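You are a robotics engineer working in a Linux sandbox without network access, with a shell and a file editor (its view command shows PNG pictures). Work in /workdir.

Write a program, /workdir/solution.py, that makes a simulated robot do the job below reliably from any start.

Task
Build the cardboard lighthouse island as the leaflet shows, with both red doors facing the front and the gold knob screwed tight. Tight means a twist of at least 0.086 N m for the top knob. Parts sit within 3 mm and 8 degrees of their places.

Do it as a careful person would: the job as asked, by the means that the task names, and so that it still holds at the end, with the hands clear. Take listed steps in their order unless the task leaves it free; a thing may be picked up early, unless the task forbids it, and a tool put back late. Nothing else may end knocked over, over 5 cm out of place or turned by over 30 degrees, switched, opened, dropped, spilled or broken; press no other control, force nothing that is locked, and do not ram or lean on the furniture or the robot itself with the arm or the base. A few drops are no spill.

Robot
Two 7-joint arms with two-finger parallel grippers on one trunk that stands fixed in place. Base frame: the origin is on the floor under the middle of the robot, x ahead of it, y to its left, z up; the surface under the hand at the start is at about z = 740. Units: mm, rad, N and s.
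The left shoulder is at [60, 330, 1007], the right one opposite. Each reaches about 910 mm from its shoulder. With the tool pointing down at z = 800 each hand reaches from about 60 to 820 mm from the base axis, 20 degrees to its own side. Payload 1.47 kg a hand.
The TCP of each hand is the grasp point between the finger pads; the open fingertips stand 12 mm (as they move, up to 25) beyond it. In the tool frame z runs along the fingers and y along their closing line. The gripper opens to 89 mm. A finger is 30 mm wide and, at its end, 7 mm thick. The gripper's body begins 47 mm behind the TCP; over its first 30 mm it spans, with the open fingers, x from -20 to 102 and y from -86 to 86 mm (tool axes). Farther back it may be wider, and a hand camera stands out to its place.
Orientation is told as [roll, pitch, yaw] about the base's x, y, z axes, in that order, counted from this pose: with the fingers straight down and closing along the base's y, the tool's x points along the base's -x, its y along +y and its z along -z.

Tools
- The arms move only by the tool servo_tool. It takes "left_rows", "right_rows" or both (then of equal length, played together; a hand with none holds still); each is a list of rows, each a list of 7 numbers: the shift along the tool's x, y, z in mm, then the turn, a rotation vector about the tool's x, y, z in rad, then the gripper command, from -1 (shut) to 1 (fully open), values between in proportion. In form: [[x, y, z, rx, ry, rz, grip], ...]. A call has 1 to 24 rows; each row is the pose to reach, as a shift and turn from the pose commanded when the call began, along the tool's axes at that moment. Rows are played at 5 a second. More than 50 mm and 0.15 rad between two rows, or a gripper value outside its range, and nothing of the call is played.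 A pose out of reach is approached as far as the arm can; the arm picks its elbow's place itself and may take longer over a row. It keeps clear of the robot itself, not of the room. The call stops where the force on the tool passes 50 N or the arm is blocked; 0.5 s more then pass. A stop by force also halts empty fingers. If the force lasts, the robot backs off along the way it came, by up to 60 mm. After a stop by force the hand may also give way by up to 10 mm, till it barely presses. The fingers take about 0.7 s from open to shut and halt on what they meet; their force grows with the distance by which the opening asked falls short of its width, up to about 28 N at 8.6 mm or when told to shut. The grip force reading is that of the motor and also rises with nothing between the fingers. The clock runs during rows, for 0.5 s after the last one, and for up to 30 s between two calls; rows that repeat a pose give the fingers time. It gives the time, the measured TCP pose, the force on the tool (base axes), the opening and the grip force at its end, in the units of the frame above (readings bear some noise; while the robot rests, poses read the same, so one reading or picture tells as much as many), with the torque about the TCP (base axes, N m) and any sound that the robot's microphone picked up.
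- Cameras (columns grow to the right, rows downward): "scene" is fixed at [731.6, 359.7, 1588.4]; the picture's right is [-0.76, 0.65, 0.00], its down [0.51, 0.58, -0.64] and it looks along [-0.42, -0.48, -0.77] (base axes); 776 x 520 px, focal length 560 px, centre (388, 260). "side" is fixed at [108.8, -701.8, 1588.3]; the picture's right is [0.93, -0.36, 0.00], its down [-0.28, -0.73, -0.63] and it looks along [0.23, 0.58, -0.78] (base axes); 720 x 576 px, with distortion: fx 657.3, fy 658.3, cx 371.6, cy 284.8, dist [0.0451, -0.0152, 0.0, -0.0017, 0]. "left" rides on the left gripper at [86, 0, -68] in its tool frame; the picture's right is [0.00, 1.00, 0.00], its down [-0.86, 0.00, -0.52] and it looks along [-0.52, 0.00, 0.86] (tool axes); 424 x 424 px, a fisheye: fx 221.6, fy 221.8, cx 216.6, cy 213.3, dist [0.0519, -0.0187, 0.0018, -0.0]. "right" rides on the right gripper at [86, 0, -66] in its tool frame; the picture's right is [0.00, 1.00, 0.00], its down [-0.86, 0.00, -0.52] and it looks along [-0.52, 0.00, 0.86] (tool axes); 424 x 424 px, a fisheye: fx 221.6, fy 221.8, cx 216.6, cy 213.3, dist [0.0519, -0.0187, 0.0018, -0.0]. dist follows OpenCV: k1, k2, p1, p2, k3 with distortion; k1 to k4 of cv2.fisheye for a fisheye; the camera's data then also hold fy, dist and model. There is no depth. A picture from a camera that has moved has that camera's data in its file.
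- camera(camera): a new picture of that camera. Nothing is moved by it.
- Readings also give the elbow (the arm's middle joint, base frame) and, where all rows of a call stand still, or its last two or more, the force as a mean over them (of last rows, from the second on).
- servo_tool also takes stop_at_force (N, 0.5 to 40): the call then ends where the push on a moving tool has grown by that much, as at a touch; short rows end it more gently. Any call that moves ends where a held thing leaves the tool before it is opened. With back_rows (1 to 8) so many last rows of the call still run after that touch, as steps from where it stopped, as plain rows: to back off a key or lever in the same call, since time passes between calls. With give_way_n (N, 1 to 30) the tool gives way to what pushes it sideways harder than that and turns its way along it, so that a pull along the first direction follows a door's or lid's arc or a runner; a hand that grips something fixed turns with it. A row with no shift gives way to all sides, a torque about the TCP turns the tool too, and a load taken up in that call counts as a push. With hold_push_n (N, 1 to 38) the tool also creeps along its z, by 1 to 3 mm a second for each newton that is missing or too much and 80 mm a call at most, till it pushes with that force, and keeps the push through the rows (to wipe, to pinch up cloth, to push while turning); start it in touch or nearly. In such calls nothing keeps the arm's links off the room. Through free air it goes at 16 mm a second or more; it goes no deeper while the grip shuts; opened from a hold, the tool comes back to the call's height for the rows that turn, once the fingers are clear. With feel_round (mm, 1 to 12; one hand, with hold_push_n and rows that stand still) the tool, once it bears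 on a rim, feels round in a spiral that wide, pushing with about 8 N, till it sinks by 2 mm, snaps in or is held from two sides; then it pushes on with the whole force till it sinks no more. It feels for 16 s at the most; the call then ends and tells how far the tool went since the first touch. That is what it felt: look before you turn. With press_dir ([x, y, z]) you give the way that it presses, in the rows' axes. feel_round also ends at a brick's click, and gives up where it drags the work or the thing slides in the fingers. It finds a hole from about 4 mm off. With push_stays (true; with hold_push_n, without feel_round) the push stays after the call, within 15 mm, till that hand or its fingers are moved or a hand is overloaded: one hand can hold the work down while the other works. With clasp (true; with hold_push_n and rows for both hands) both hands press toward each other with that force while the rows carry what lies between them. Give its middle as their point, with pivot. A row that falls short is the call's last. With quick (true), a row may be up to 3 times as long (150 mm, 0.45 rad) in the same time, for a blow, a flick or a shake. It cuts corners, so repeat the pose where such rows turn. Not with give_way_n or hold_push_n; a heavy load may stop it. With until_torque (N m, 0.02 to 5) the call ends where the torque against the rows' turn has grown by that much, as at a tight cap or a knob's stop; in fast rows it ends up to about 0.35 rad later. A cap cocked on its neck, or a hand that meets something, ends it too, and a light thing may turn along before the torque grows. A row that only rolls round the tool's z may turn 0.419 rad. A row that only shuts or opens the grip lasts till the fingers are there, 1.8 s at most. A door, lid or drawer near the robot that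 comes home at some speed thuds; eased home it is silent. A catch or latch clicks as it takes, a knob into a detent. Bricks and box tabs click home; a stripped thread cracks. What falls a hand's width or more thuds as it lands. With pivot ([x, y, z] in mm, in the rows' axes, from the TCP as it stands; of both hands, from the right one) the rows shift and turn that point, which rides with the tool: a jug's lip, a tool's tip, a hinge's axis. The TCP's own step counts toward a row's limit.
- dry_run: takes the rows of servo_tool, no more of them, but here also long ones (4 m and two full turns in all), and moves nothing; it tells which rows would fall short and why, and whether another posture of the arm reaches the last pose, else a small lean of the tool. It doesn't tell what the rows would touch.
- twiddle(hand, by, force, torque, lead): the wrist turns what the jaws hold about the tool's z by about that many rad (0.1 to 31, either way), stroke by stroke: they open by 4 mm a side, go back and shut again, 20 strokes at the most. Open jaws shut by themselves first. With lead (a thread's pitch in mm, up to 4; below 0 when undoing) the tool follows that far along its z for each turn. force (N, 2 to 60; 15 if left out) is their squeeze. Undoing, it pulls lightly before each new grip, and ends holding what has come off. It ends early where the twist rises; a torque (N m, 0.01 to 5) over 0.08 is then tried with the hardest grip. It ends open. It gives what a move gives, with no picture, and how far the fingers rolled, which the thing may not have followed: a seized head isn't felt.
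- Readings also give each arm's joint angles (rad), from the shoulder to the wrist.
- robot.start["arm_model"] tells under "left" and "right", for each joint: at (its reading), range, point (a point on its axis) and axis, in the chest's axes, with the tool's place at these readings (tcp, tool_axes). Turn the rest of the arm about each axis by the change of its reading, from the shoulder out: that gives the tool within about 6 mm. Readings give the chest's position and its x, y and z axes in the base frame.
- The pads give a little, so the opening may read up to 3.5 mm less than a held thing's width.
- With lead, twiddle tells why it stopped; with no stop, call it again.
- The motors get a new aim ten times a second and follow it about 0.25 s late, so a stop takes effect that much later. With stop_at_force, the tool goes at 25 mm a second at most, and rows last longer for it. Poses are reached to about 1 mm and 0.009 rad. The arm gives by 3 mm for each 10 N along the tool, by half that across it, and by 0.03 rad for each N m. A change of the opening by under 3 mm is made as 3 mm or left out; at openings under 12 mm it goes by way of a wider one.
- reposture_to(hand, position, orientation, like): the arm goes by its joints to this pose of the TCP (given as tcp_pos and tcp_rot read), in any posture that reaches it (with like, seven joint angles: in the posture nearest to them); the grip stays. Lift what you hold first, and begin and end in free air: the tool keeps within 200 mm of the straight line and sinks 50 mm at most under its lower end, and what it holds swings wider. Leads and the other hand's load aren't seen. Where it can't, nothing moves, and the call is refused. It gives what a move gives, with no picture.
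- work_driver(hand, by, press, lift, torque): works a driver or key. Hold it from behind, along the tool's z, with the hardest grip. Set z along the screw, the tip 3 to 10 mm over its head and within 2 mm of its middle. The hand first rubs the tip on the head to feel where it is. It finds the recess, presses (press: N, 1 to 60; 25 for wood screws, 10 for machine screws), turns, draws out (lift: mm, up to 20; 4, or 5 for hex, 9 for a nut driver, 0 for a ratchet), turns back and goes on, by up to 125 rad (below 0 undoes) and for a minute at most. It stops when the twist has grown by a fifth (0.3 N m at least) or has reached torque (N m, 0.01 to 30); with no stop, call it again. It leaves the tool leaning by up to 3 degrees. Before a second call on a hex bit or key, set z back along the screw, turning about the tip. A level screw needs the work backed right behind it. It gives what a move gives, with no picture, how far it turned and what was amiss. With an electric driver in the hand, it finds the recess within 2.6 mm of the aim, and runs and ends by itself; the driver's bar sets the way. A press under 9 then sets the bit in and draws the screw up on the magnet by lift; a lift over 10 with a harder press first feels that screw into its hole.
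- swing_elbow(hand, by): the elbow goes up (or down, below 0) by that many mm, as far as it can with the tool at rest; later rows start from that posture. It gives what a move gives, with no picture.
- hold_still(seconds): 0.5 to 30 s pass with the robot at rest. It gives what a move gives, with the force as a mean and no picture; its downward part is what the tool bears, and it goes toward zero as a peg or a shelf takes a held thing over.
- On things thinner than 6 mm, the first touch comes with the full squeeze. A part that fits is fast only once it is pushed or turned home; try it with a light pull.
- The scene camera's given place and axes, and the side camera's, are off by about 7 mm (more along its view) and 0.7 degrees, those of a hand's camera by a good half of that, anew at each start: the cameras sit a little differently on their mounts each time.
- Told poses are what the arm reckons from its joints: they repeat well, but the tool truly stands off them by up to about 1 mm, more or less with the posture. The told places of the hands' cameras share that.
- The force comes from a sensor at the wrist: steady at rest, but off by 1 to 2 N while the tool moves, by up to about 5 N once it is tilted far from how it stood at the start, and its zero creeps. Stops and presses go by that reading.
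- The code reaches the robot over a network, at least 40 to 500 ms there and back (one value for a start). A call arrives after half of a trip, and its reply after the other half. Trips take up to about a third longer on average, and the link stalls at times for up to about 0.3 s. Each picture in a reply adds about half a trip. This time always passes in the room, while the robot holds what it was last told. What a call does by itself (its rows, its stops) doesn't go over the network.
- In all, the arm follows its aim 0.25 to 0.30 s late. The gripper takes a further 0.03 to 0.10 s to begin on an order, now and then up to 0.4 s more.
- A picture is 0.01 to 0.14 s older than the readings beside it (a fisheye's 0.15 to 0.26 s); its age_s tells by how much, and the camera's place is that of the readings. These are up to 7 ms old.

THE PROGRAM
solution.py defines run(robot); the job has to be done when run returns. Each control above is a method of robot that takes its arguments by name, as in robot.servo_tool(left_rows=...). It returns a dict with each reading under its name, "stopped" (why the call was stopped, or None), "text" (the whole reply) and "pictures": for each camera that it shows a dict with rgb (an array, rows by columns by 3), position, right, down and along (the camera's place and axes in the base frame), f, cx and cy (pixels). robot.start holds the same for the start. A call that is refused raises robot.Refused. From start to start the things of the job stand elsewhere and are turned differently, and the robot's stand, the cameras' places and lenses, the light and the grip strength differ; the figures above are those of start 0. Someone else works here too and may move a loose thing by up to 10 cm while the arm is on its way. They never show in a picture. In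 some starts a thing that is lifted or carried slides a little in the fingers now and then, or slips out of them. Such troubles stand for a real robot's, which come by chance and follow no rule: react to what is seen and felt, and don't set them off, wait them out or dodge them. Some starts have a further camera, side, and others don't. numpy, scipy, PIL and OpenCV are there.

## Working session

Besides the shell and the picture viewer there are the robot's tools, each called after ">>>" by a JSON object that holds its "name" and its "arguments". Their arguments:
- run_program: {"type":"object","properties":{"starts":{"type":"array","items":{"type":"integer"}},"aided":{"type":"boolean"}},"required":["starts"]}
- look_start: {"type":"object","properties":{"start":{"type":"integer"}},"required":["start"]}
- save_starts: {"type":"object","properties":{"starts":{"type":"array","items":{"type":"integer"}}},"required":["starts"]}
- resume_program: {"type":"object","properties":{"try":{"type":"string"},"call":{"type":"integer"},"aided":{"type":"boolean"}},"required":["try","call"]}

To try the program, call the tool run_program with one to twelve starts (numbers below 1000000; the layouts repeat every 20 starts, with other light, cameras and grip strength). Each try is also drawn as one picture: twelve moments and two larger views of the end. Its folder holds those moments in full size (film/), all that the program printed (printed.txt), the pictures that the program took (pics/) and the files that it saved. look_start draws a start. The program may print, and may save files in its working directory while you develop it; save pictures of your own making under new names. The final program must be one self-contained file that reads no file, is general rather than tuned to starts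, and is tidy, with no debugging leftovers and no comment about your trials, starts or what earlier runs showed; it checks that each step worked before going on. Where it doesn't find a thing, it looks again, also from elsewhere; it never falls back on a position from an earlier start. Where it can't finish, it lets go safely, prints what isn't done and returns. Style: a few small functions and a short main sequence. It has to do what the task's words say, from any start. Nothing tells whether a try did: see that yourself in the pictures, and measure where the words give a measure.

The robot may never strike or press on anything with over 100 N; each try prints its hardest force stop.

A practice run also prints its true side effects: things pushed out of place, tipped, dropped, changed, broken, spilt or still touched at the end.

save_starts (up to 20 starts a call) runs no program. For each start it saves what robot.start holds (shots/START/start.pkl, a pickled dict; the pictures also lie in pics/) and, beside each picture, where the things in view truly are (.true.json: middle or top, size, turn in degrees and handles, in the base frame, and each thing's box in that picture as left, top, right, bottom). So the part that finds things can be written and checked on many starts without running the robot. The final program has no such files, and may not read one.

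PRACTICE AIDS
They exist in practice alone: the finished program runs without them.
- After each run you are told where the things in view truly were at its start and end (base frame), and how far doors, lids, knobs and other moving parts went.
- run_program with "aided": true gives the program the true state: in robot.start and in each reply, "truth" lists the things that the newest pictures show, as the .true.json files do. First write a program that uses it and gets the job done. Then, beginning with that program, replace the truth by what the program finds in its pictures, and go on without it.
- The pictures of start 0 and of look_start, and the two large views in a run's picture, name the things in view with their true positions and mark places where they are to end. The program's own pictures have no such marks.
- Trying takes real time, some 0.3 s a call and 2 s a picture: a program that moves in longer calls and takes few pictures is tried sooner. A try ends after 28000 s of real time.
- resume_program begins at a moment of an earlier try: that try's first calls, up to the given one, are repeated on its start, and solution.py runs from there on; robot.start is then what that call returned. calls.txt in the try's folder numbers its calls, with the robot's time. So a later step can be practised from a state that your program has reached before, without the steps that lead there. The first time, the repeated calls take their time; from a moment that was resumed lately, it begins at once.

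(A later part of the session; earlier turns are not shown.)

View /workdir/v/sides1.png

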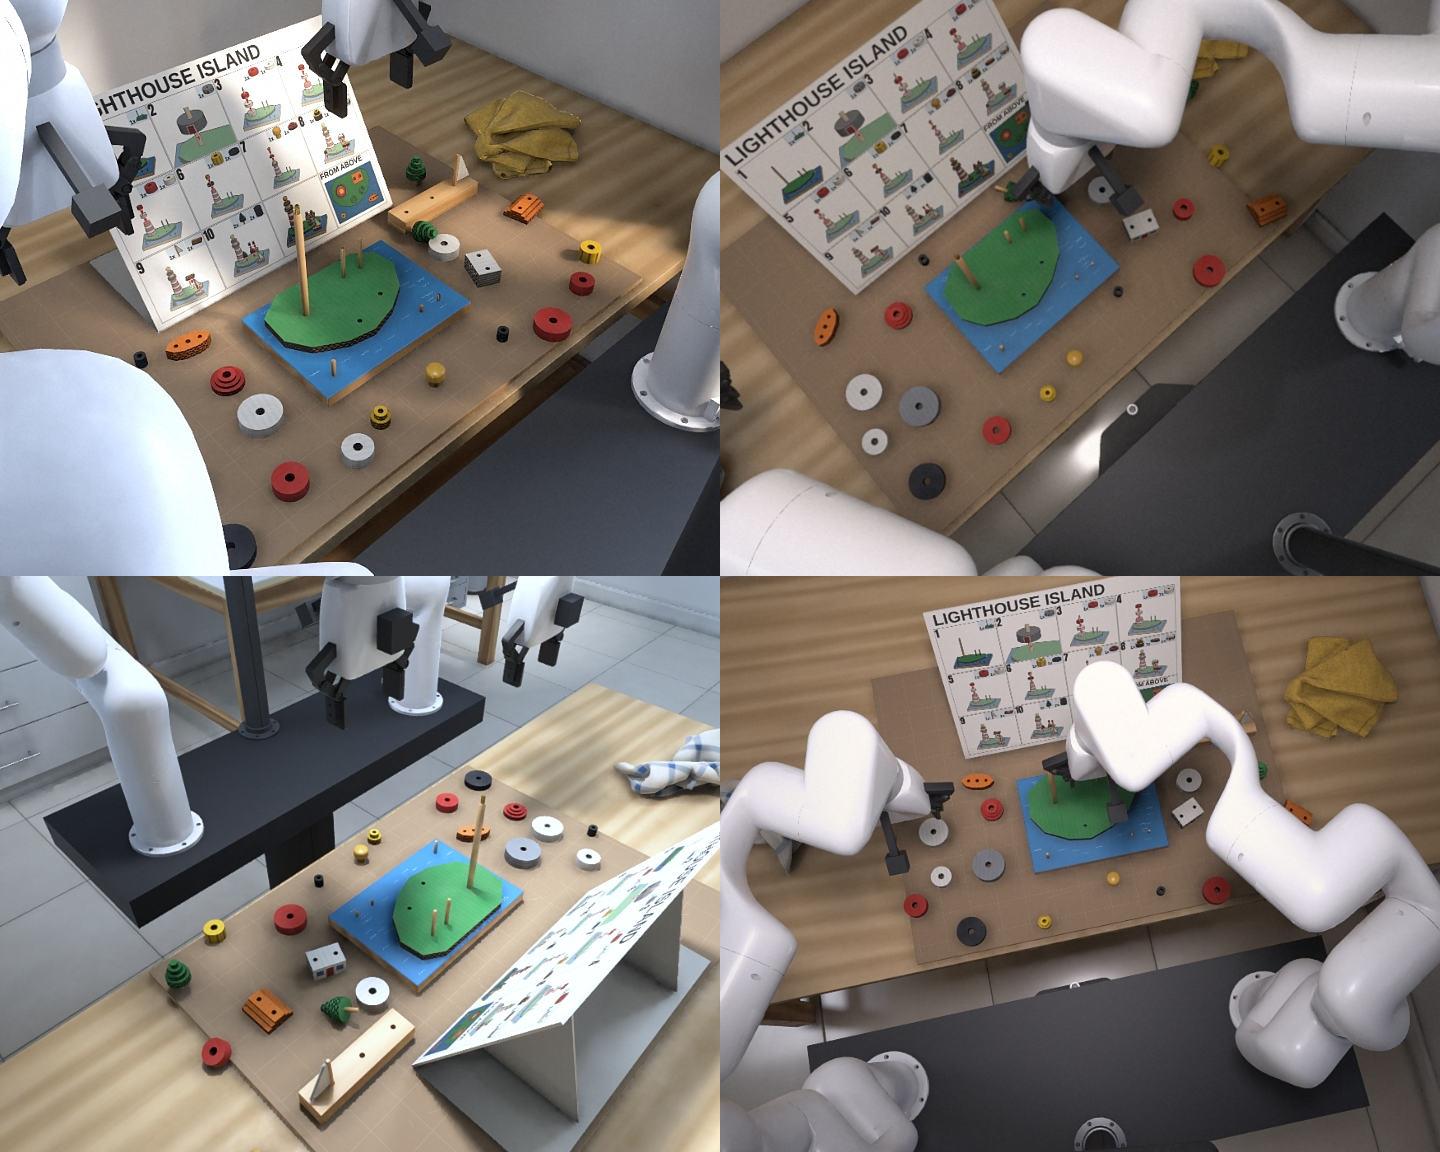

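```bash
cd /workdir; mkdir -p dev; cat > dev/geo.py <<'EOF'
import numpy as np, cv2, pickle, json, glob
from scipy.spatial.transform import Rotation as Rot
R0=np.diag([-1.,1,-1])
def axes(p): return np.array([p['right'],p['down'],p['along']],float)
def project(p,X):
    X=np.asarray(X,float); c=(X-np.asarray(p['position']))@axes(p).T
    f,fy=p['f'],p.get('fy',p['f'])
    if p.get('model')=='fisheye':
        r=np.hypot(c[...,0],c[...,1]); th=np.arctan2(r,c[...,2]); k=p['dist']
        td=th*(1+k[0]*th**2+k[1]*th**4+k[2]*th**6+k[3]*th**8); s=td/np.maximum(r,1e-9)
        x,y=c[...,0]*s,c[...,1]*s
    else:
        x,y=c[...,0]/c[...,2],c[...,1]/c[...,2]
        if 'dist' in p:
            k1,k2,p1,p2,k3=p['dist']; r2=x*x+y*y; g=1+k1*r2+k2*r2**2+k3*r2**3
            x,y=x*g+2*p1*x*y+p2*(r2+2*x*x), y*g+p1*(r2+2*y*y)+2*p2*x*y
    return np.stack([f*x+p['cx'],fy*y+p['cy']],-1)
def ray(p,uv):
    uv=np.asarray(uv,float); x=(uv[...,0]-p['cx'])/p['f']; y=(uv[...,1]-p['cy'])/p.get('fy',p['f'])
    if p.get('model')=='fisheye':
        td=np.hypot(x,y); th=td.copy(); k=p['dist']
        for _ in range(12): th=td/(1+k[0]*th**2+k[1]*th**4+k[2]*th**6+k[3]*th**8)
        s=np.sin(th)/np.maximum(td,1e-9); d=np.stack([x*s,y*s,np.cos(th)],-1)
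    else:
        if 'dist' in p:
            k1,k2,p1,p2,k3=p['dist']; a,b=x,y
            for _ in range(10):
                r2=a*a+b*b; g=1+k1*r2+k2*r2**2+k3*r2**3
                a,b=(x-2*p1*a*b-p2*(r2+2*a*a))/g,(y-p1*(r2+2*b*b)-2*p2*a*b)/g
            x,y=a,b
        d=np.stack([x,y,np.ones_like(x)],-1); d/=np.linalg.norm(d,axis=-1,keepdims=True)
    return d@axes(p)
def onz(p,uv,z):
    d=ray(p,uv); o=np.asarray(p['position']); return o+d*((z-o[2])/d[...,2:3])
def tri(obs):
    A=np.zeros((3,3));b=np.zeros(3)
    for p,uv in obs:
        d=ray(p,uv);M=np.eye(3)-np.outer(d,d);A+=M;b+=M@np.asarray(p['position'])
    return np.linalg.solve(A,b)
def start(s): return pickle.load(open(f'/workdir/shots/{s}/start.pkl','rb'))
def loadpic(f):
    p=json.load(open(f[:-4]+'.json')); p['rgb']=cv2.imread(f)[:,:,::-1].copy(); return p
def warp(p,o,ex,ey,w,h,interp=cv2.INTER_CUBIC):
    g=np.asarray(o,float)+np.arange(w)[None,:,None]*np.asarray(ex,float)+np.arange(h)[:,None,None]*np.asarray(ey,float)
    uv=project(p,g).astype(np.float32); return cv2.remap(p['rgb'],uv[...,0],uv[...,1],interp)
def save(f,rgb): cv2.imwrite(f,np.ascontiguousarray(rgb[:,:,::-1]))
EOF
cd dev; python3 -c "
from geo import *
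P=start(0)['pictures'];a,b=P['scene'],P['side']
print(tri([(a,(245,461)),(b,(543,36))]),tri([(a,(86,237)),(b,(722,207))]),onz(a,(368,458),750),onz(b,(570,346),750))
print('rod top',tri([(a,(365,270)),(b,(420,172))]),'foot',tri([(a,(369,338)),(b,(416,245))]))
"
```

```text
[ 710.05535297  105.37714868 1012.20916092] [ 713.61321645 -310.14360093 1011.22759286] [554.56132808 109.32768937 750.        ] [ 589.01318297 -293.63823472  750.        ]
rod top [429.42434521 -49.38906127 947.81639273] foot [436.2429971  -39.96921267 778.84822048]
```

```bash
cd /workdir; cat > dev/basic.py <<'EOF'
import numpy as np, pickle
from scipy.spatial.transform import Rotation as Rot
R0=np.diag([-1.,1,-1])
def ori(yaw=0,pitch=0,roll=0): return Rot.from_euler('xyz',[roll,pitch,yaw]).as_matrix()@R0
class B:
    def __init__(s,robot):
        s.r=robot; s.last=robot.start; s.grip={'left':1,'right':1}; s.n=0
    def pose(s,h):
        return np.array(s.last[h+'_tcp_pos'],float), Rot.from_euler('xyz',s.last[h+'_tcp_rot']).as_matrix()@R0
    def go(s,h,p=None,R=None,grip=None,step=40,hold=1,**kw):
        if grip is not None: s.grip[h]=grip
        for _ in range(5):
            p0,Ra=s.pose(h)
            pp=p0 if p is None else np.array(p,float); RR=Ra if R is None else R
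            d=Ra.T@(pp-p0); w=Rot.from_matrix(Ra.T@RR).as_rotvec()
            n=max(1,int(np.ceil(max(np.linalg.norm(d)/step,np.linalg.norm(w)/0.13))))
            m=min(n,22)
            rows=[[*map(float,d*(i+1)/n),*map(float,w*(i+1)/n),s.grip[h]] for i in range(m)]
            rows+=[rows[-1]]*hold
            s.last=s.r.servo_tool(**{h+'_rows':rows},**kw)
            if s.last['stopped']: print('STOP',s.last['stopped']);break
            if m==n: break
        return s.last
    def pic(s,c,name=None):
        r=s.r.camera(camera=c); p=r['pictures'][c]
        p['tool']=s.pose(c) if c in s.grip else None
        if name: pickle.dump(p,open(name+'.pkl','wb'))
        return p
EOF
cat dev/basic.py > solution.py; cat >> solution.py <<'EOF'
def run(robot):
    import os,time
    print(os.getcwd(), os.path.exists('/workdir/dev/geo.py'))
    b=B(robot)
    r=b.go('left',[350,350,1090],ori()); print(r['text']); print(r.keys(), r['pictures'].keys())
    R=ori(0,-0.55)
    n=np.array([-0.86,0,0.51]); up=np.array([0.51,0,0.86]); o=np.array([560,0,750.])
    k=0
    for v,ys in ((240,(-250,-150,-50,50)),(170,(50,-50,-150,-250)),(100,(-250,-150))):
        for y in ys:
            cam=o+up*v+n*(160 if v>100 else 160)+[0,y,0]
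            p=cam-R@np.array([86,0,-67.])
            b.go('right',p,R,hold=3)
            print(p,b.pose('right')[0])
            b.pic('right',f'leaf{k}');k+=1
    r=robot.camera(camera='scene'); print(r['text'], r.keys())
EOF
```

```text
(no output)
```

>>> {"name": "run_program", "arguments": {"starts": [0]}}

```text
start 0: the program ran to its end; ended at 21 s after 22 calls; force stops 0; side effects: none; picture: runs/003_start0/film.png
truly, at the start (base frame, mm): tower foot middle [355.0, 90.0, 759.0], turned -20.0 degrees; large white drum middle [440.0, 185.0, 757.0], turned -90.0 degrees; large red drum middle [270.0, -295.0, 757.0], turned -90.0 degrees; middle white drum middle [419.0, -294.0, 757.0], turned 101.0 degrees; middle red drum middle [251.0, 89.0, 757.0], turned -180.0 degrees; small white drum middle [352.0, 223.0, 757.0], turned -13.0 degrees; small red drum middle [379.0, -376.0, 757.0], turned 125.0 degrees; gallery disc middle [270.0, 185.0, 755.0], turned -90.0 degrees; lantern drum middle [267.0, -434.0, 759.0], turned -111.0 degrees; tower roof middle [440.0, 85.0, 757.0], turned -90.0 degrees; cottage middle [341.0, -289.0, 761.0], turned -92.0 degrees; cottage roof middle [443.0, -432.0, 757.0], turned -75.0 degrees; chimney pot middle [497.0, 188.0, 757.0], turned -171.0 degrees; chimney pot middle [237.0, -217.0, 757.0], turned -67.0 degrees; fir tree middle [525.0, -300.0, 783.0], turned -90.0 degrees; fir tree middle [609.0, -406.0, 777.0], turned 12.0 degrees
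truly, at the end (base frame, mm): tower foot middle [355.0, 90.0, 759.0], turned -20.0 degrees; large white drum middle [440.0, 185.0, 757.0], turned -90.0 degrees; large red drum middle [270.0, -295.0, 757.0], turned -90.0 degrees; middle white drum middle [419.0, -294.0, 757.0], turned 101.0 degrees; middle red drum middle [251.0, 89.0, 757.0], turned -180.0 degrees; small white drum middle [352.0, 223.0, 757.0], turned -13.0 degrees; small red drum middle [379.0, -376.0, 757.0], turned 125.0 degrees; gallery disc middle [270.0, 185.0, 755.0], turned -90.0 degrees; lantern drum middle [267.0, -434.0, 759.0], turned -111.0 degrees; tower roof middle [440.0, 85.0, 757.0], turned -90.0 degrees; cottage middle [341.0, -289.0, 761.0], turned -92.0 degrees; cottage roof middle [443.0, -432.0, 757.0], turned -75.0 degrees; chimney pot middle [497.0, 188.0, 757.0], turned -171.0 degrees; chimney pot middle [237.0, -217.0, 757.0], turned -67.0 degrees; fir tree middle [525.0, -300.0, 783.0], turned -90.0 degrees; fir tree middle [609.0, -406.0, 777.0], turned 12.0 degrees
/workdir/runs/003_start0 True
time_s: 2.1
left_tcp_pos: [349.9, 349.8, 1089.5]
left_tcp_rot: [0.0, 0.002, 0.0]
left_ft_force: [0.0, -0.1, -0.2]
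left_torque: [0.02, -0.02, 0.0]
left_grip_width: 88.9
left_gripper_force: 0.1
left_joint angles: [0.857, -0.82, -0.567, 2.222, -0.405, 1.649, -2.726]
left_elbow: [-39.0, 488.1, 1238.9]
right_tcp_pos: [370.6, -126.0, 1099.0]
right_tcp_rot: [0.002, 0.0, 0.003]
right_ft_force: [0.0, 0.0, -0.4]
right_torque: [0.0, 0.0, 0.0]
right_grip_width: 88.9
right_gripper_force: 0.0
right_joint angles: [1.033, -0.386, -0.358, 2.016, -0.131, 1.489, -2.433]
right_elbow: [43.0, -395.0, 1297.0]
left joints allow a turn about the tool's z of: [1.396, -6.283]
chest position: [0.1, 0.0, 1007.0]
chest axes: [[1.0, 0.0001, 0.0], [-0.0001, 1.0, 0.0], [0.0, 0.0, 1.0]]
dict_keys(['stopped', 'text', 'time_s', 'left_tcp_pos', 'left_tcp_rot', 'left_ft_force', 'left_torque', 'left_grip_width', 'left_gripper_force', 'left_joint angles', 'left_elbow', 'right_tcp_pos', 'right_tcp_rot', 'right_ft_force', 'right_torque', 'right_grip_width', 'right_gripper_force', 'right_joint angles', 'right_elbow', "left joints allow a turn about the tool's z of", 'chest position', 'chest axes', 'pictures']) dict_keys([])
[ 653.13715324 -250.         1025.83195871] [ 653.  -250.3 1026. ]
[ 653.13715324 -150.         1025.83195871] [ 652.5 -150.2 1026. ]
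[ 653.13715324  -50.         1025.83195871] [ 654.   -50.  1025.4]
[ 653.13715324   50.         1025.83195871] [ 652.2   50.  1026.1]
[617.43715324  50.         965.63195871] [617.7  50.2 965.5]
[617.43715324 -50.         965.63195871] [618.1 -50.5 965.3]
[ 617.43715324 -150.          965.63195871] [ 616.9 -149.6  965.9]
[ 617.43715324 -250.          965.63195871] [ 617.5 -250.1  965.5]
[ 581.73715324 -250.          905.43195871] [ 581.6 -250.1  906.1]
[ 581.73715324 -150.          905.43195871] [ 581.5 -150.1  904.3]
taken dict_keys(['stopped', 'text', 'taken', 'pictures'])
```

```bash
cd /workdir/dev; ls ../runs/003_start0 ../runs/003_start0/pics; head -5 ../runs/003_start0/calls.txt; python3 -c "
from geo import *
ims=[pickle.load(open(f'../runs/003_start0/leaf{k}.pkl','rb'))['rgb'] for k in range(10)]
save('../v/a.png',np.vstack([np.hstack([cv2.resize(i[:360],None,fx=1.5,fy=1.5,interpolation=cv2.INTER_CUBIC) for i in r]) for r in ([ims[4],ims[6]],[ims[7],ims[8]])]))
"
```

```text
../runs/003_start0:
calls.txt
film
film.png
leaf0.pkl
leaf1.pkl
leaf2.pkl
leaf3.pkl
leaf4.pkl
leaf5.pkl
leaf6.pkl
leaf7.pkl
leaf8.pkl
leaf9.pkl
pics
printed.txt
solution.py

../runs/003_start0/pics:
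000_left.json
000_left.png
000_right.json
000_right.png
000_scene.json
000_scene.png
000_side.json
000_side.png
003_right.json
003_right.png
006_right.json
006_right.png
008_right.json
008_right.png
010_right.json
010_right.png
013_right.json
013_right.png
015_right.json
015_right.png
017_right.json
017_right.png
020_right.json
020_right.png
022_right.json
022_right.png
024_right.json
024_right.png
025_scene.json
025_scene.png
1 2.1 s servo_tool
2 4.8 s servo_tool
3 4.9 s camera
4 6.7 s servo_tool
5 6.8 s camera
```

View /workdir/v/a.png

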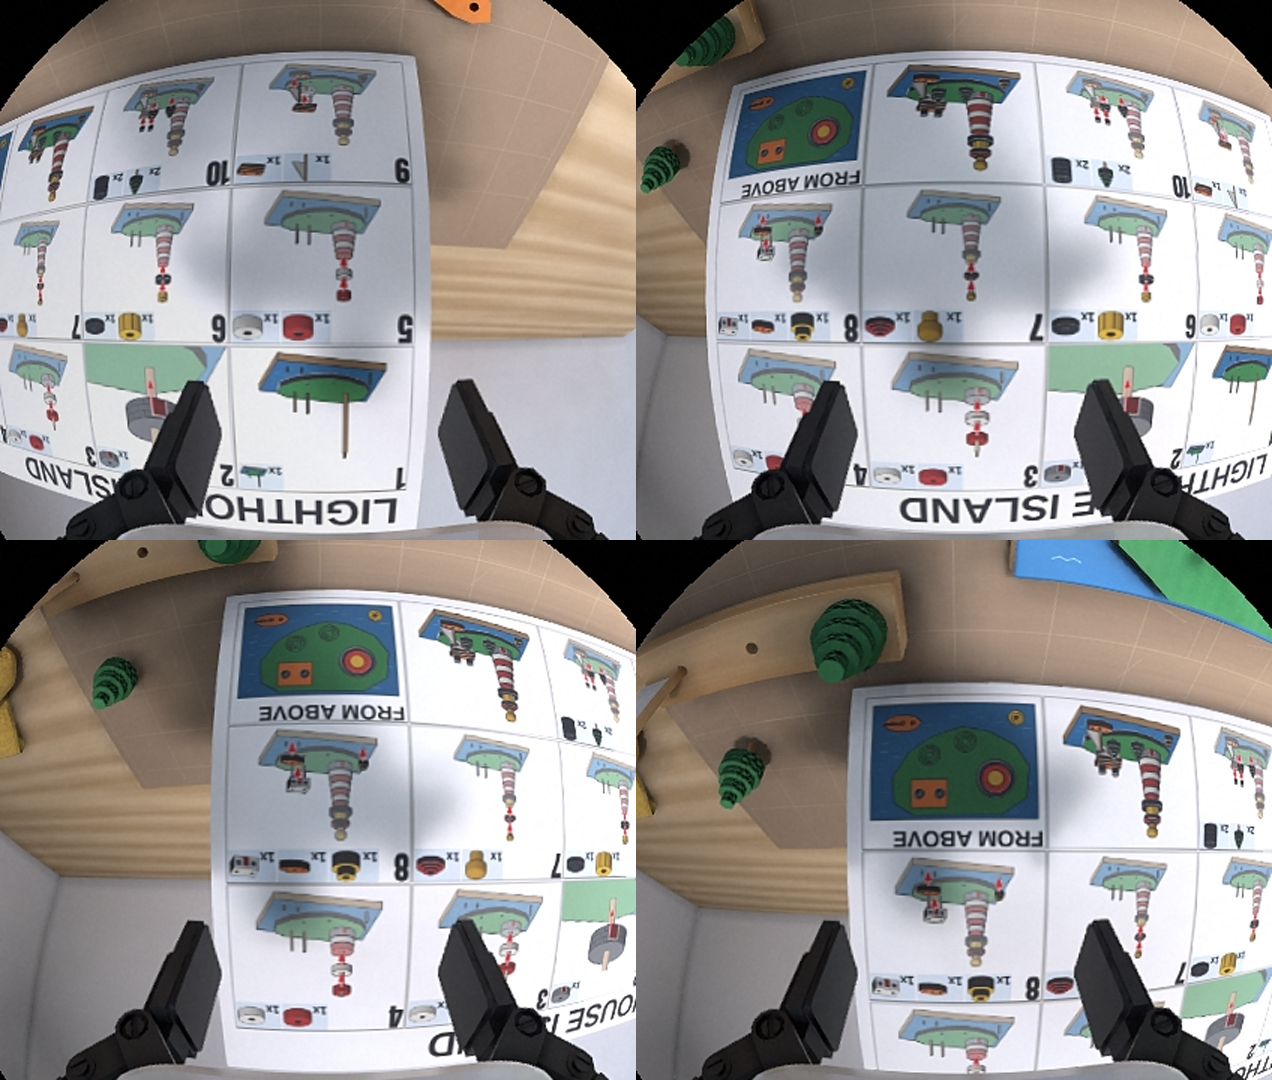

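```bash
cd /workdir/dev; python3 -c "
from geo import *
P=[pickle.load(open(f'../runs/003_start0/leaf{k}.pkl','rb')) for k in range(10)]
# plane from corners
a=tri([(P[7],(227/1.5,(598-540)/1.5)),(P[8],((852-636)/1.5,(688-540)/1.5)),(P[6],((731-636)/1.5,87/1.5))]); print(a)
up=np.array([0.5,0,0.866]); o=a+up*297+[0,420,0]
s=0.28
W,H=int(420/s),int(297/s)
g=o+np.arange(W)[None,:,None]*np.array([0,-s,0])+np.arange(H)[:,None,None]*(-up*s)
best=np.full((H,W),1e9);out=np.zeros((H,W,3),np.uint8)
for p in P:
    uv=project(p,g); im=warp(p,o,[0,-s,0],-up*s,W,H)
    c=np.linalg.norm(g-p['position'],axis=-1)+1e4*(uv[...,1]>250)
    m=c<best; out[m]=im[m]; best[m]=c[m]
save('../v/a.png',out)
"
```

```text
[ 580.88914924 -312.62756538  753.40147063]
```

View /workdir/v/a.png

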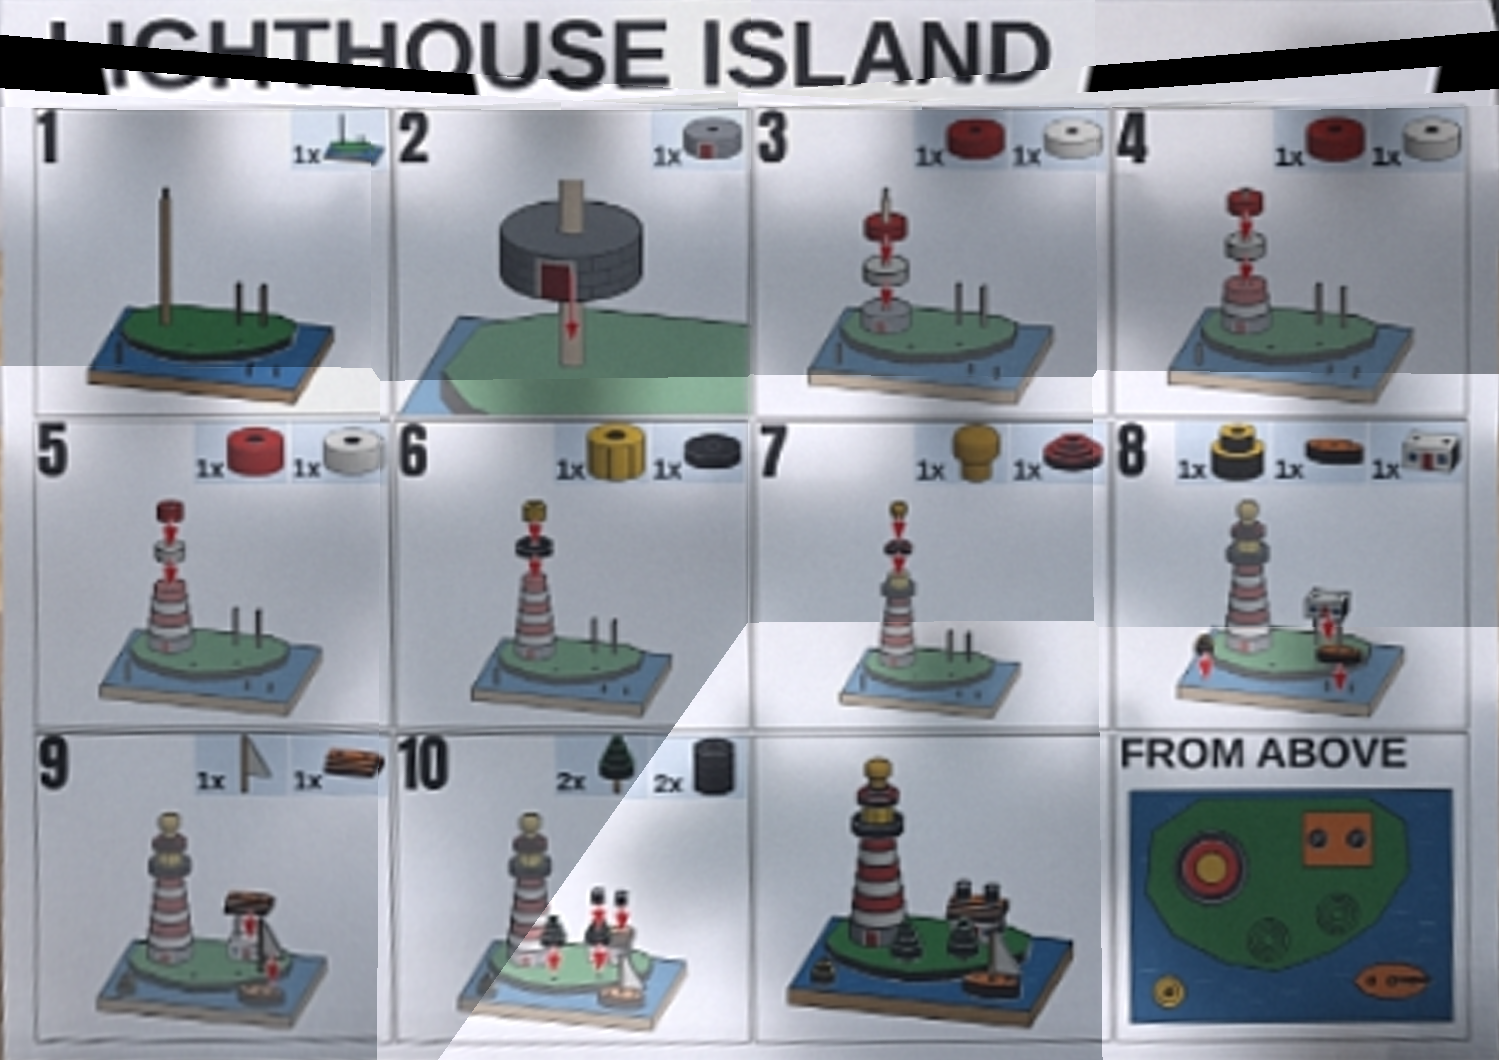

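```bash
cd /workdir; cat dev/basic.py > solution.py; cat >> solution.py <<'EOF'
def run(robot):
    b=B(robot)
    def look(h,cam,R,name):
        p=np.array(cam,float)-R@np.array([86,0,-67.])
        b.go(h,p,R,hold=3); b.pic(h,name)
    r=b.go('left',[350,350,1090],ori())
    n=np.array([-0.866,0,0.5]); up=np.array([0.5,0,0.866]); o=np.array([581,0,753.])
    b.go('right',[520,-250,1000],ori(0,-0.5))
    for k,(v,y) in enumerate(((135,-255),(55,-255),(55,-180))):
        look('right',o+up*v+n*98+[0,y,0],ori(0,-1.05),f'leaf{k}')
    b.go('right',[500,-250,1000],ori(0,-0.3))
    k=0
    for cam,yaw in (((420,-380,900),0),((330,-380,880),0),((240,-290,860),0),((290,-180,880),0),((200,-110,860),0),((200,-30,860),0),((250,-90,900),0)):
        look('right',cam,ori(yaw),f'r{k}');k+=1
    b.go('right',[330,-120,1050],ori())
    for cam,yaw in (((330,-120,1050),0),((400,-100,1050),0),((350,-45,1040),0),((430,-150,1040),1.57)):
        look('right',cam,ori(yaw),f'r{k}');k+=1
    b.go('right',[350,-350,1050],ori())
    k=0
    for cam,yaw in (((250,90,880),0),((420,120,860),0),((470,120,900),0)):
        look('left',cam,ori(yaw),f'l{k}');k+=1
EOF
```

```text
(no output)
```

>>> {"name": "run_program", "arguments": {"starts": [0]}}

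```text
start 0: the program ran to its end; ended at 47 s after 39 calls; force stops 0; side effects: none; picture: runs/004_start0/film.png
truly, at the start (base frame, mm): tower foot middle [355.0, 90.0, 759.0], turned -20.0 degrees; large white drum middle [440.0, 185.0, 757.0], turned -90.0 degrees; large red drum middle [270.0, -295.0, 757.0], turned -90.0 degrees; middle white drum middle [419.0, -294.0, 757.0], turned 101.0 degrees; middle red drum middle [251.0, 89.0, 757.0], turned -180.0 degrees; small white drum middle [352.0, 223.0, 757.0], turned -13.0 degrees; small red drum middle [379.0, -376.0, 757.0], turned 125.0 degrees; gallery disc middle [270.0, 185.0, 755.0], turned -90.0 degrees; lantern drum middle [267.0, -434.0, 759.0], turned -111.0 degrees; tower roof middle [440.0, 85.0, 757.0], turned -90.0 degrees; cottage middle [341.0, -289.0, 761.0], turned -92.0 degrees; cottage roof middle [443.0, -432.0, 757.0], turned -75.0 degrees; chimney pot middle [497.0, 188.0, 757.0], turned -171.0 degrees; chimney pot middle [237.0, -217.0, 757.0], turned -67.0 degrees; fir tree middle [525.0, -300.0, 783.0], turned -90.0 degrees; fir tree middle [609.0, -406.0, 777.0], turned 12.0 degrees
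truly, at the end (base frame, mm): tower foot middle [355.0, 90.0, 759.0], turned -20.0 degrees; large white drum middle [440.0, 185.0, 757.0], turned -90.0 degrees; large red drum middle [270.0, -295.0, 757.0], turned -90.0 degrees; middle white drum middle [419.0, -294.0, 757.0], turned 101.0 degrees; middle red drum middle [251.0, 89.0, 757.0], turned -180.0 degrees; small white drum middle [352.0, 223.0, 757.0], turned -13.0 degrees; small red drum middle [379.0, -376.0, 757.0], turned 125.0 degrees; gallery disc middle [270.0, 185.0, 755.0], turned -90.0 degrees; lantern drum middle [267.0, -434.0, 759.0], turned -111.0 degrees; tower roof middle [440.0, 85.0, 757.0], turned -90.0 degrees; cottage middle [341.0, -289.0, 761.0], turned -92.0 degrees; cottage roof middle [443.0, -432.0, 757.0], turned -75.0 degrees; chimney pot middle [497.0, 188.0, 757.0], turned -171.0 degrees; chimney pot middle [237.0, -217.0, 757.0], turned -67.0 degrees; fir tree middle [525.0, -300.0, 783.0], turned -90.0 degrees; fir tree middle [609.0, -406.0, 777.0], turned 12.0 degrees
```

```bash
cd /workdir/dev; python3 -c "
from geo import *
P=[pickle.load(open(f'../runs/004_start0/leaf{k}.pkl','rb')) for k in range(3)]
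a=np.array([580.9,-312.6,753.4]);up=np.array([0.5,0,0.866]); s=0.19
W,H=int(100/s),int(92/s)
out=[warp(P[0],a+up*180+[0,108,0],[0,-s,0],-up*s,W,H),warp(P[2],a+up*93+[0,208,0],[0,-s,0],-up*s,W,H),warp(P[1],a+up*93+[0,108,0],[0,-s,0],-up*s,W,H)]
save('../v/a.png',np.hstack(out))
L=lambda n:pickle.load(open(f'../runs/004_start0/{n}.pkl','rb'))['rgb']
f=lambda n:cv2.resize(cv2.rotate(L(n)[:330],cv2.ROTATE_180),None,fx=1.25,fy=1.25,interpolation=cv2.INTER_CUBIC)
save('../v/b.png',np.vstack([np.hstack([f(n) for n in r]) for r in (('r0','r1','r2'),('r3','r4','r5'),('l0','l1','r7'))]))
"
```

```text
(no output)
```

View /workdir/v/a.png

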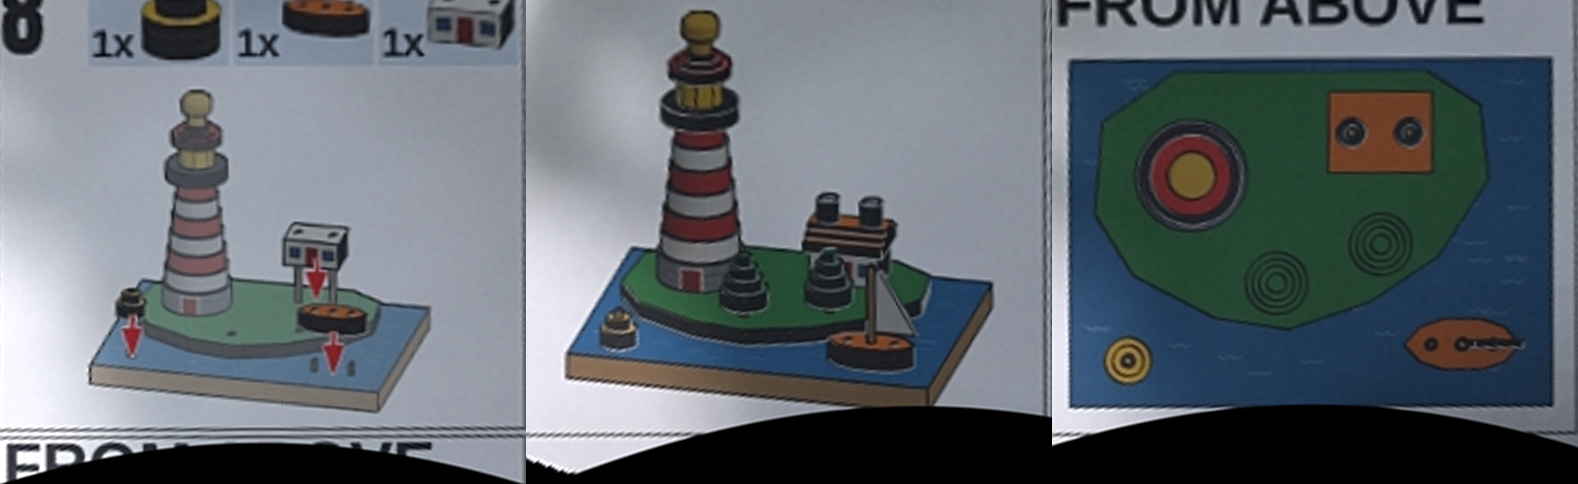

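View /workdir/v/b.png

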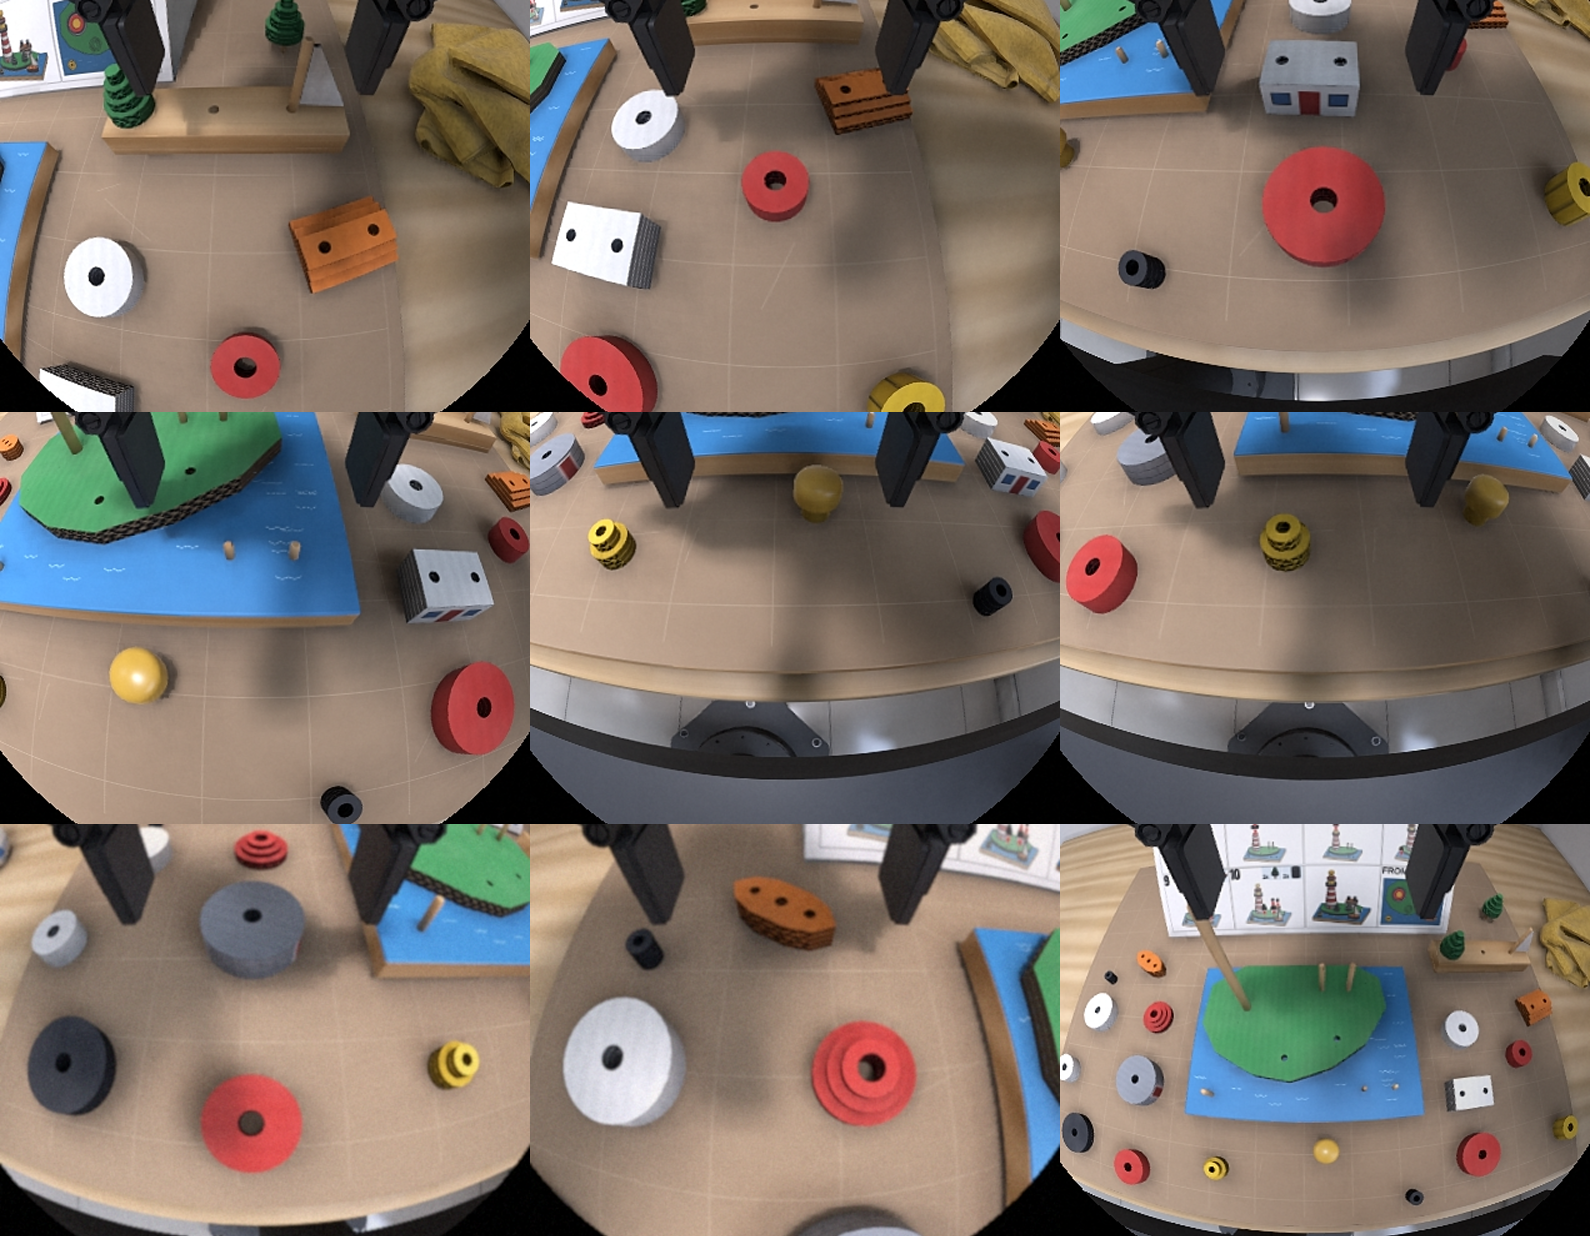

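```bash
cd /workdir/dev; python3 -c "
from geo import *
out=[]
for s in range(20):
    d=start(s);P=d['pictures']
    row=[]
    for h in ('left','right'):
        R=Rot.from_euler('xyz',d[h+'_tcp_rot']).as_matrix()@R0
        row+=[np.round(R.T@(P[h]['position']-d[h+'_tcp_pos']),1),np.round(R.T@P[h]['along'],3),P[h]['f'],P[h]['cx'],P[h]['cy']]
    if s<4: print(s,*row)
    # orthophoto
    sc=2.4;W,H=400,270
    o=[830,400,757]
    g=np.array(o)+np.arange(W)[None,:,None]*np.array([0,-sc,0])+np.arange(H)[:,None,None]*np.array([-sc,0,0])
    im=np.zeros((H,W,3),np.uint8);best=np.full((H,W),1e9)
    for h in ('left','right'):
        p=P[h];uv=project(p,g);w=warp(p,o,[0,-sc,0],[-sc,0,0],W,H)
        c=np.linalg.norm(g-p['position'],axis=-1)+300*((uv[...,1]>250)&(abs(uv[...,0]-216)>80))
        m=c<best;im[m]=w[m];best[m]=c[m]
    cv2.putText(im,str(s),(3,18),0,0.7,(255,0,255),2);out.append(im)
save('../v/a.png',np.vstack([np.hstack(out[i:i+4]) for i in range(0,20,4)]))
"
```

```text
0 [ 86.9   0.1 -67.7] [-0.517  0.     0.856] 221.6 216.6 213.3 [ 85.7   0.4 -67.3] [-0.517 -0.001  0.856] 221.6 216.6 213.3
1 [ 86.5  -0.4 -67.7] [-0.517  0.001  0.856] 221.6 216.6 213.3 [ 86.8   0.  -68.5] [-0.518  0.001  0.855] 221.6 216.6 213.3
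2 [ 86.8  -0.2 -67.6] [-0.517 -0.     0.856] 221.6 216.6 213.3 [ 86.8   0.3 -68.5] [-0.517  0.001  0.856] 221.6 216.6 213.3
3 [ 87.1   0.3 -67.6] [-0.519 -0.002  0.855] 221.6 216.6 213.3 [ 86.1   0.2 -68.5] [-0.518 -0.001  0.855] 221.6 216.6 213.3
```

View /workdir/v/a.png

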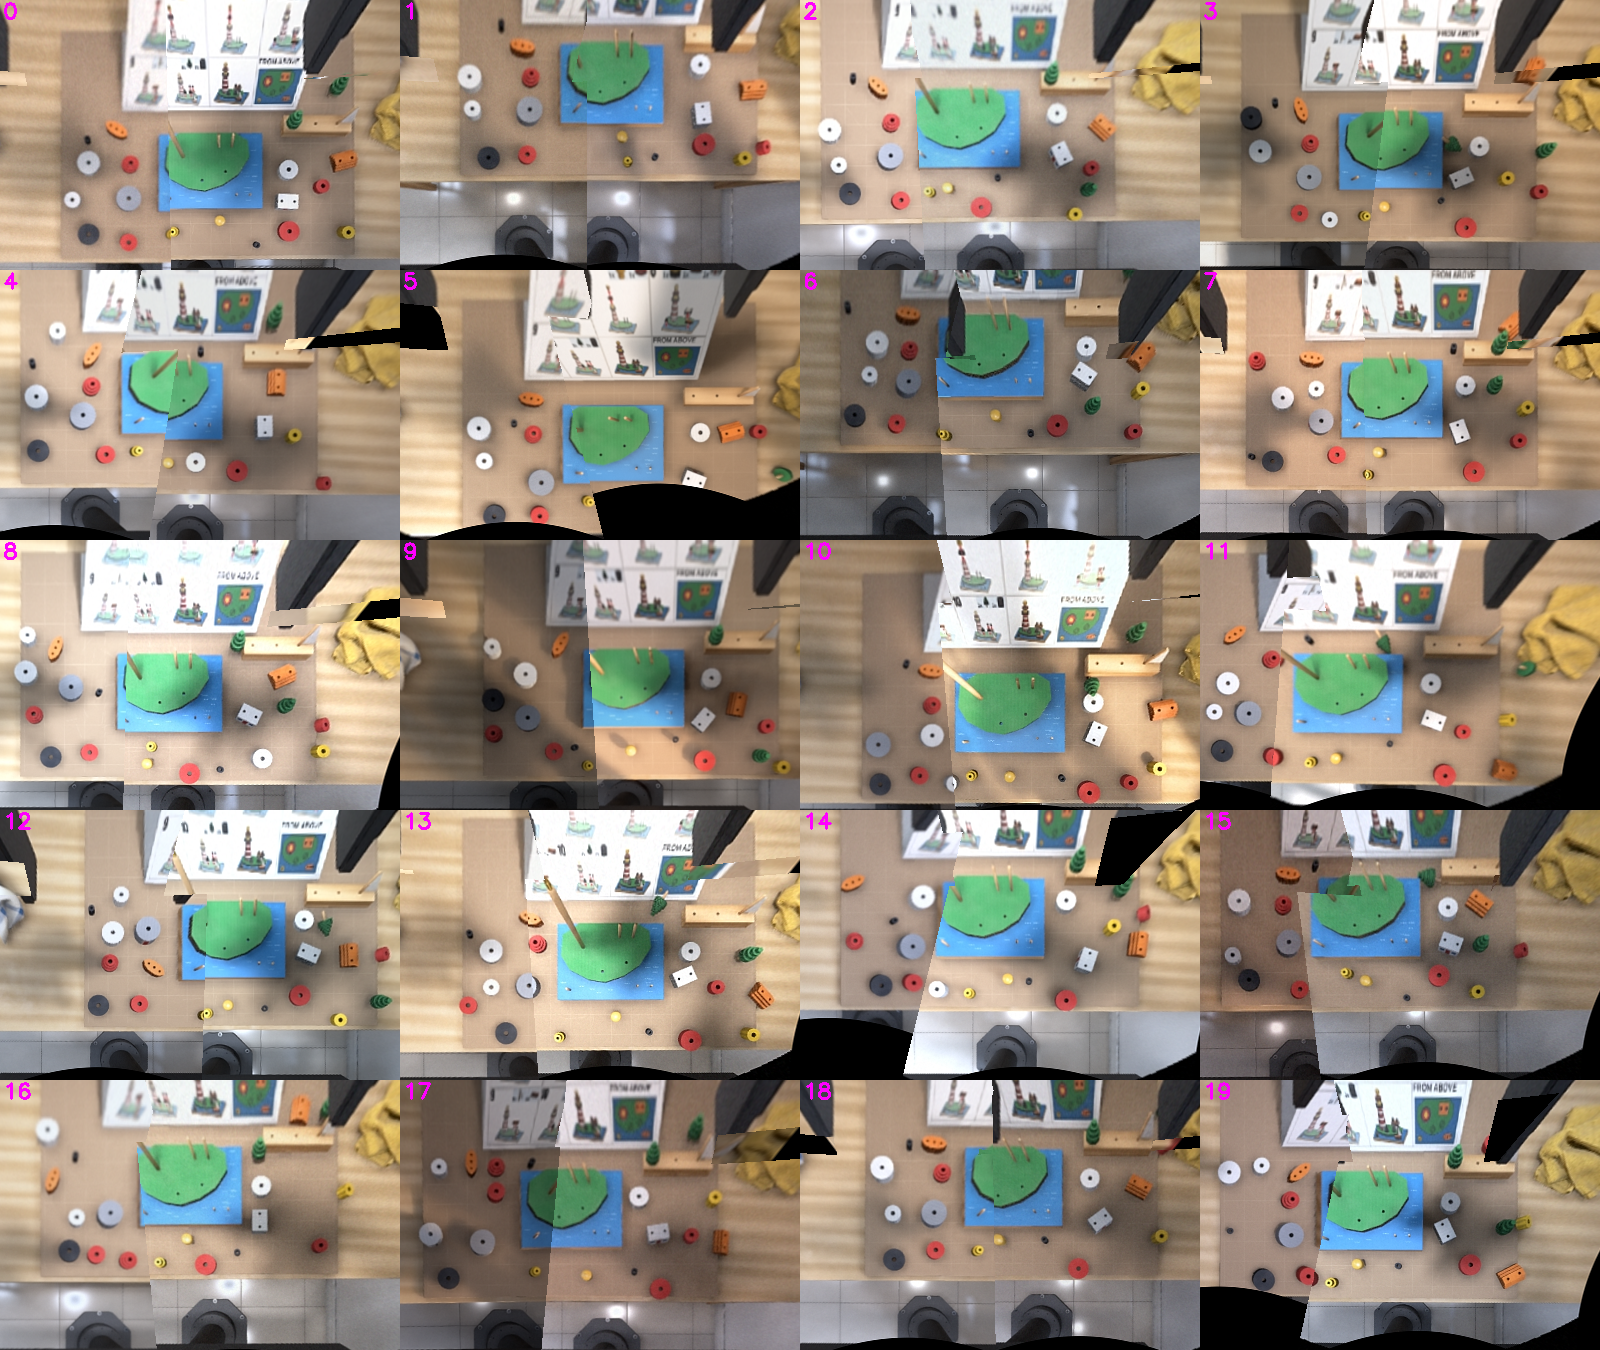

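```bash
cd /workdir; cat dev/basic.py > solution.py; cat >> solution.py <<'EOF'
def run(robot):
    b=B(robot)
    def look(h,cam,R,name):
        p=np.array(cam,float)-R@np.array([86,0,-67.])
        b.go(h,p,R,hold=3); b.pic(h,name)
    D=np.pi/180
    b.go('right',[330,-250,1100],ori())
    look('right',(300,-130,1110),ori(30*D,-1.0),'h_none')
    k=0
    for yaw,g in ((30,1),(30,0),(30,-1),(120,-1),(120,1)):
        b.go('left',[510,-10,1040],ori(yaw*D),grip=g,hold=5); b.pic('right',f'h{k}'); pickle.dump(b.pose('left'),open(f'hp{k}.pkl','wb'));print(b.last['left_grip_width']);k+=1
    b.go('left',[350,380,1090],ori(90*D),grip=1)
    b.go('right',[400,-130,1050],ori())
    k=0
    for yaw in (0,-60,-120,-180,-240,-300):
        b.go('right',[400,-110,990],ori(yaw*D),hold=3); b.pic('right',f'c{k}');k+=1
        print(yaw,b.last['right_joint angles'])
    for yaw in (-200,-100,0):
        b.go('right',[400,-110,990],ori(yaw*D))
    for p,yaw,pitch in (((330,-160,880),0,0),((420,-150,880),0,0),((330,0,880),0,0),((420,-45,980),0,0),((420,-160,880),-90,0),((420,-160,880),-180,0)):
        if p[2]>900: b.go('right',[330,0,990])
        if yaw==-90: b.go('right',[420,-160,990])
        b.go('right',p,ori(yaw*D,pitch),hold=3); b.pic('right',f'c{k}');k+=1
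    b.go('right',[300,-200,900],ori(-90*D)); b.go('right',[340,-380,860],ori())
    for g in (1,0.5,0,-0.5,-0.8,-1):
        b.go('right',grip=g,hold=6); b.pic('right',f'f{g}'); print(g,b.last['right_grip_width'],b.last['right_gripper_force'])
    b.go('right',[320,-380,790],ori(),hold=3)
    for g in (-1,-0.5,0,0.5):
        b.go('right',[280,-370,790],ori(),grip=g,hold=5)
        r=b.go('right',[280,-370,750],ori(),step=2,stop_at_force=3); print(g,r['right_tcp_pos'],r['right_ft_force'],r['right_grip_width'])
        r=robot.hold_still(seconds=0.5); print(r['right_tcp_pos'],r['right_ft_force'])
EOF
```

```text
(no output)
```

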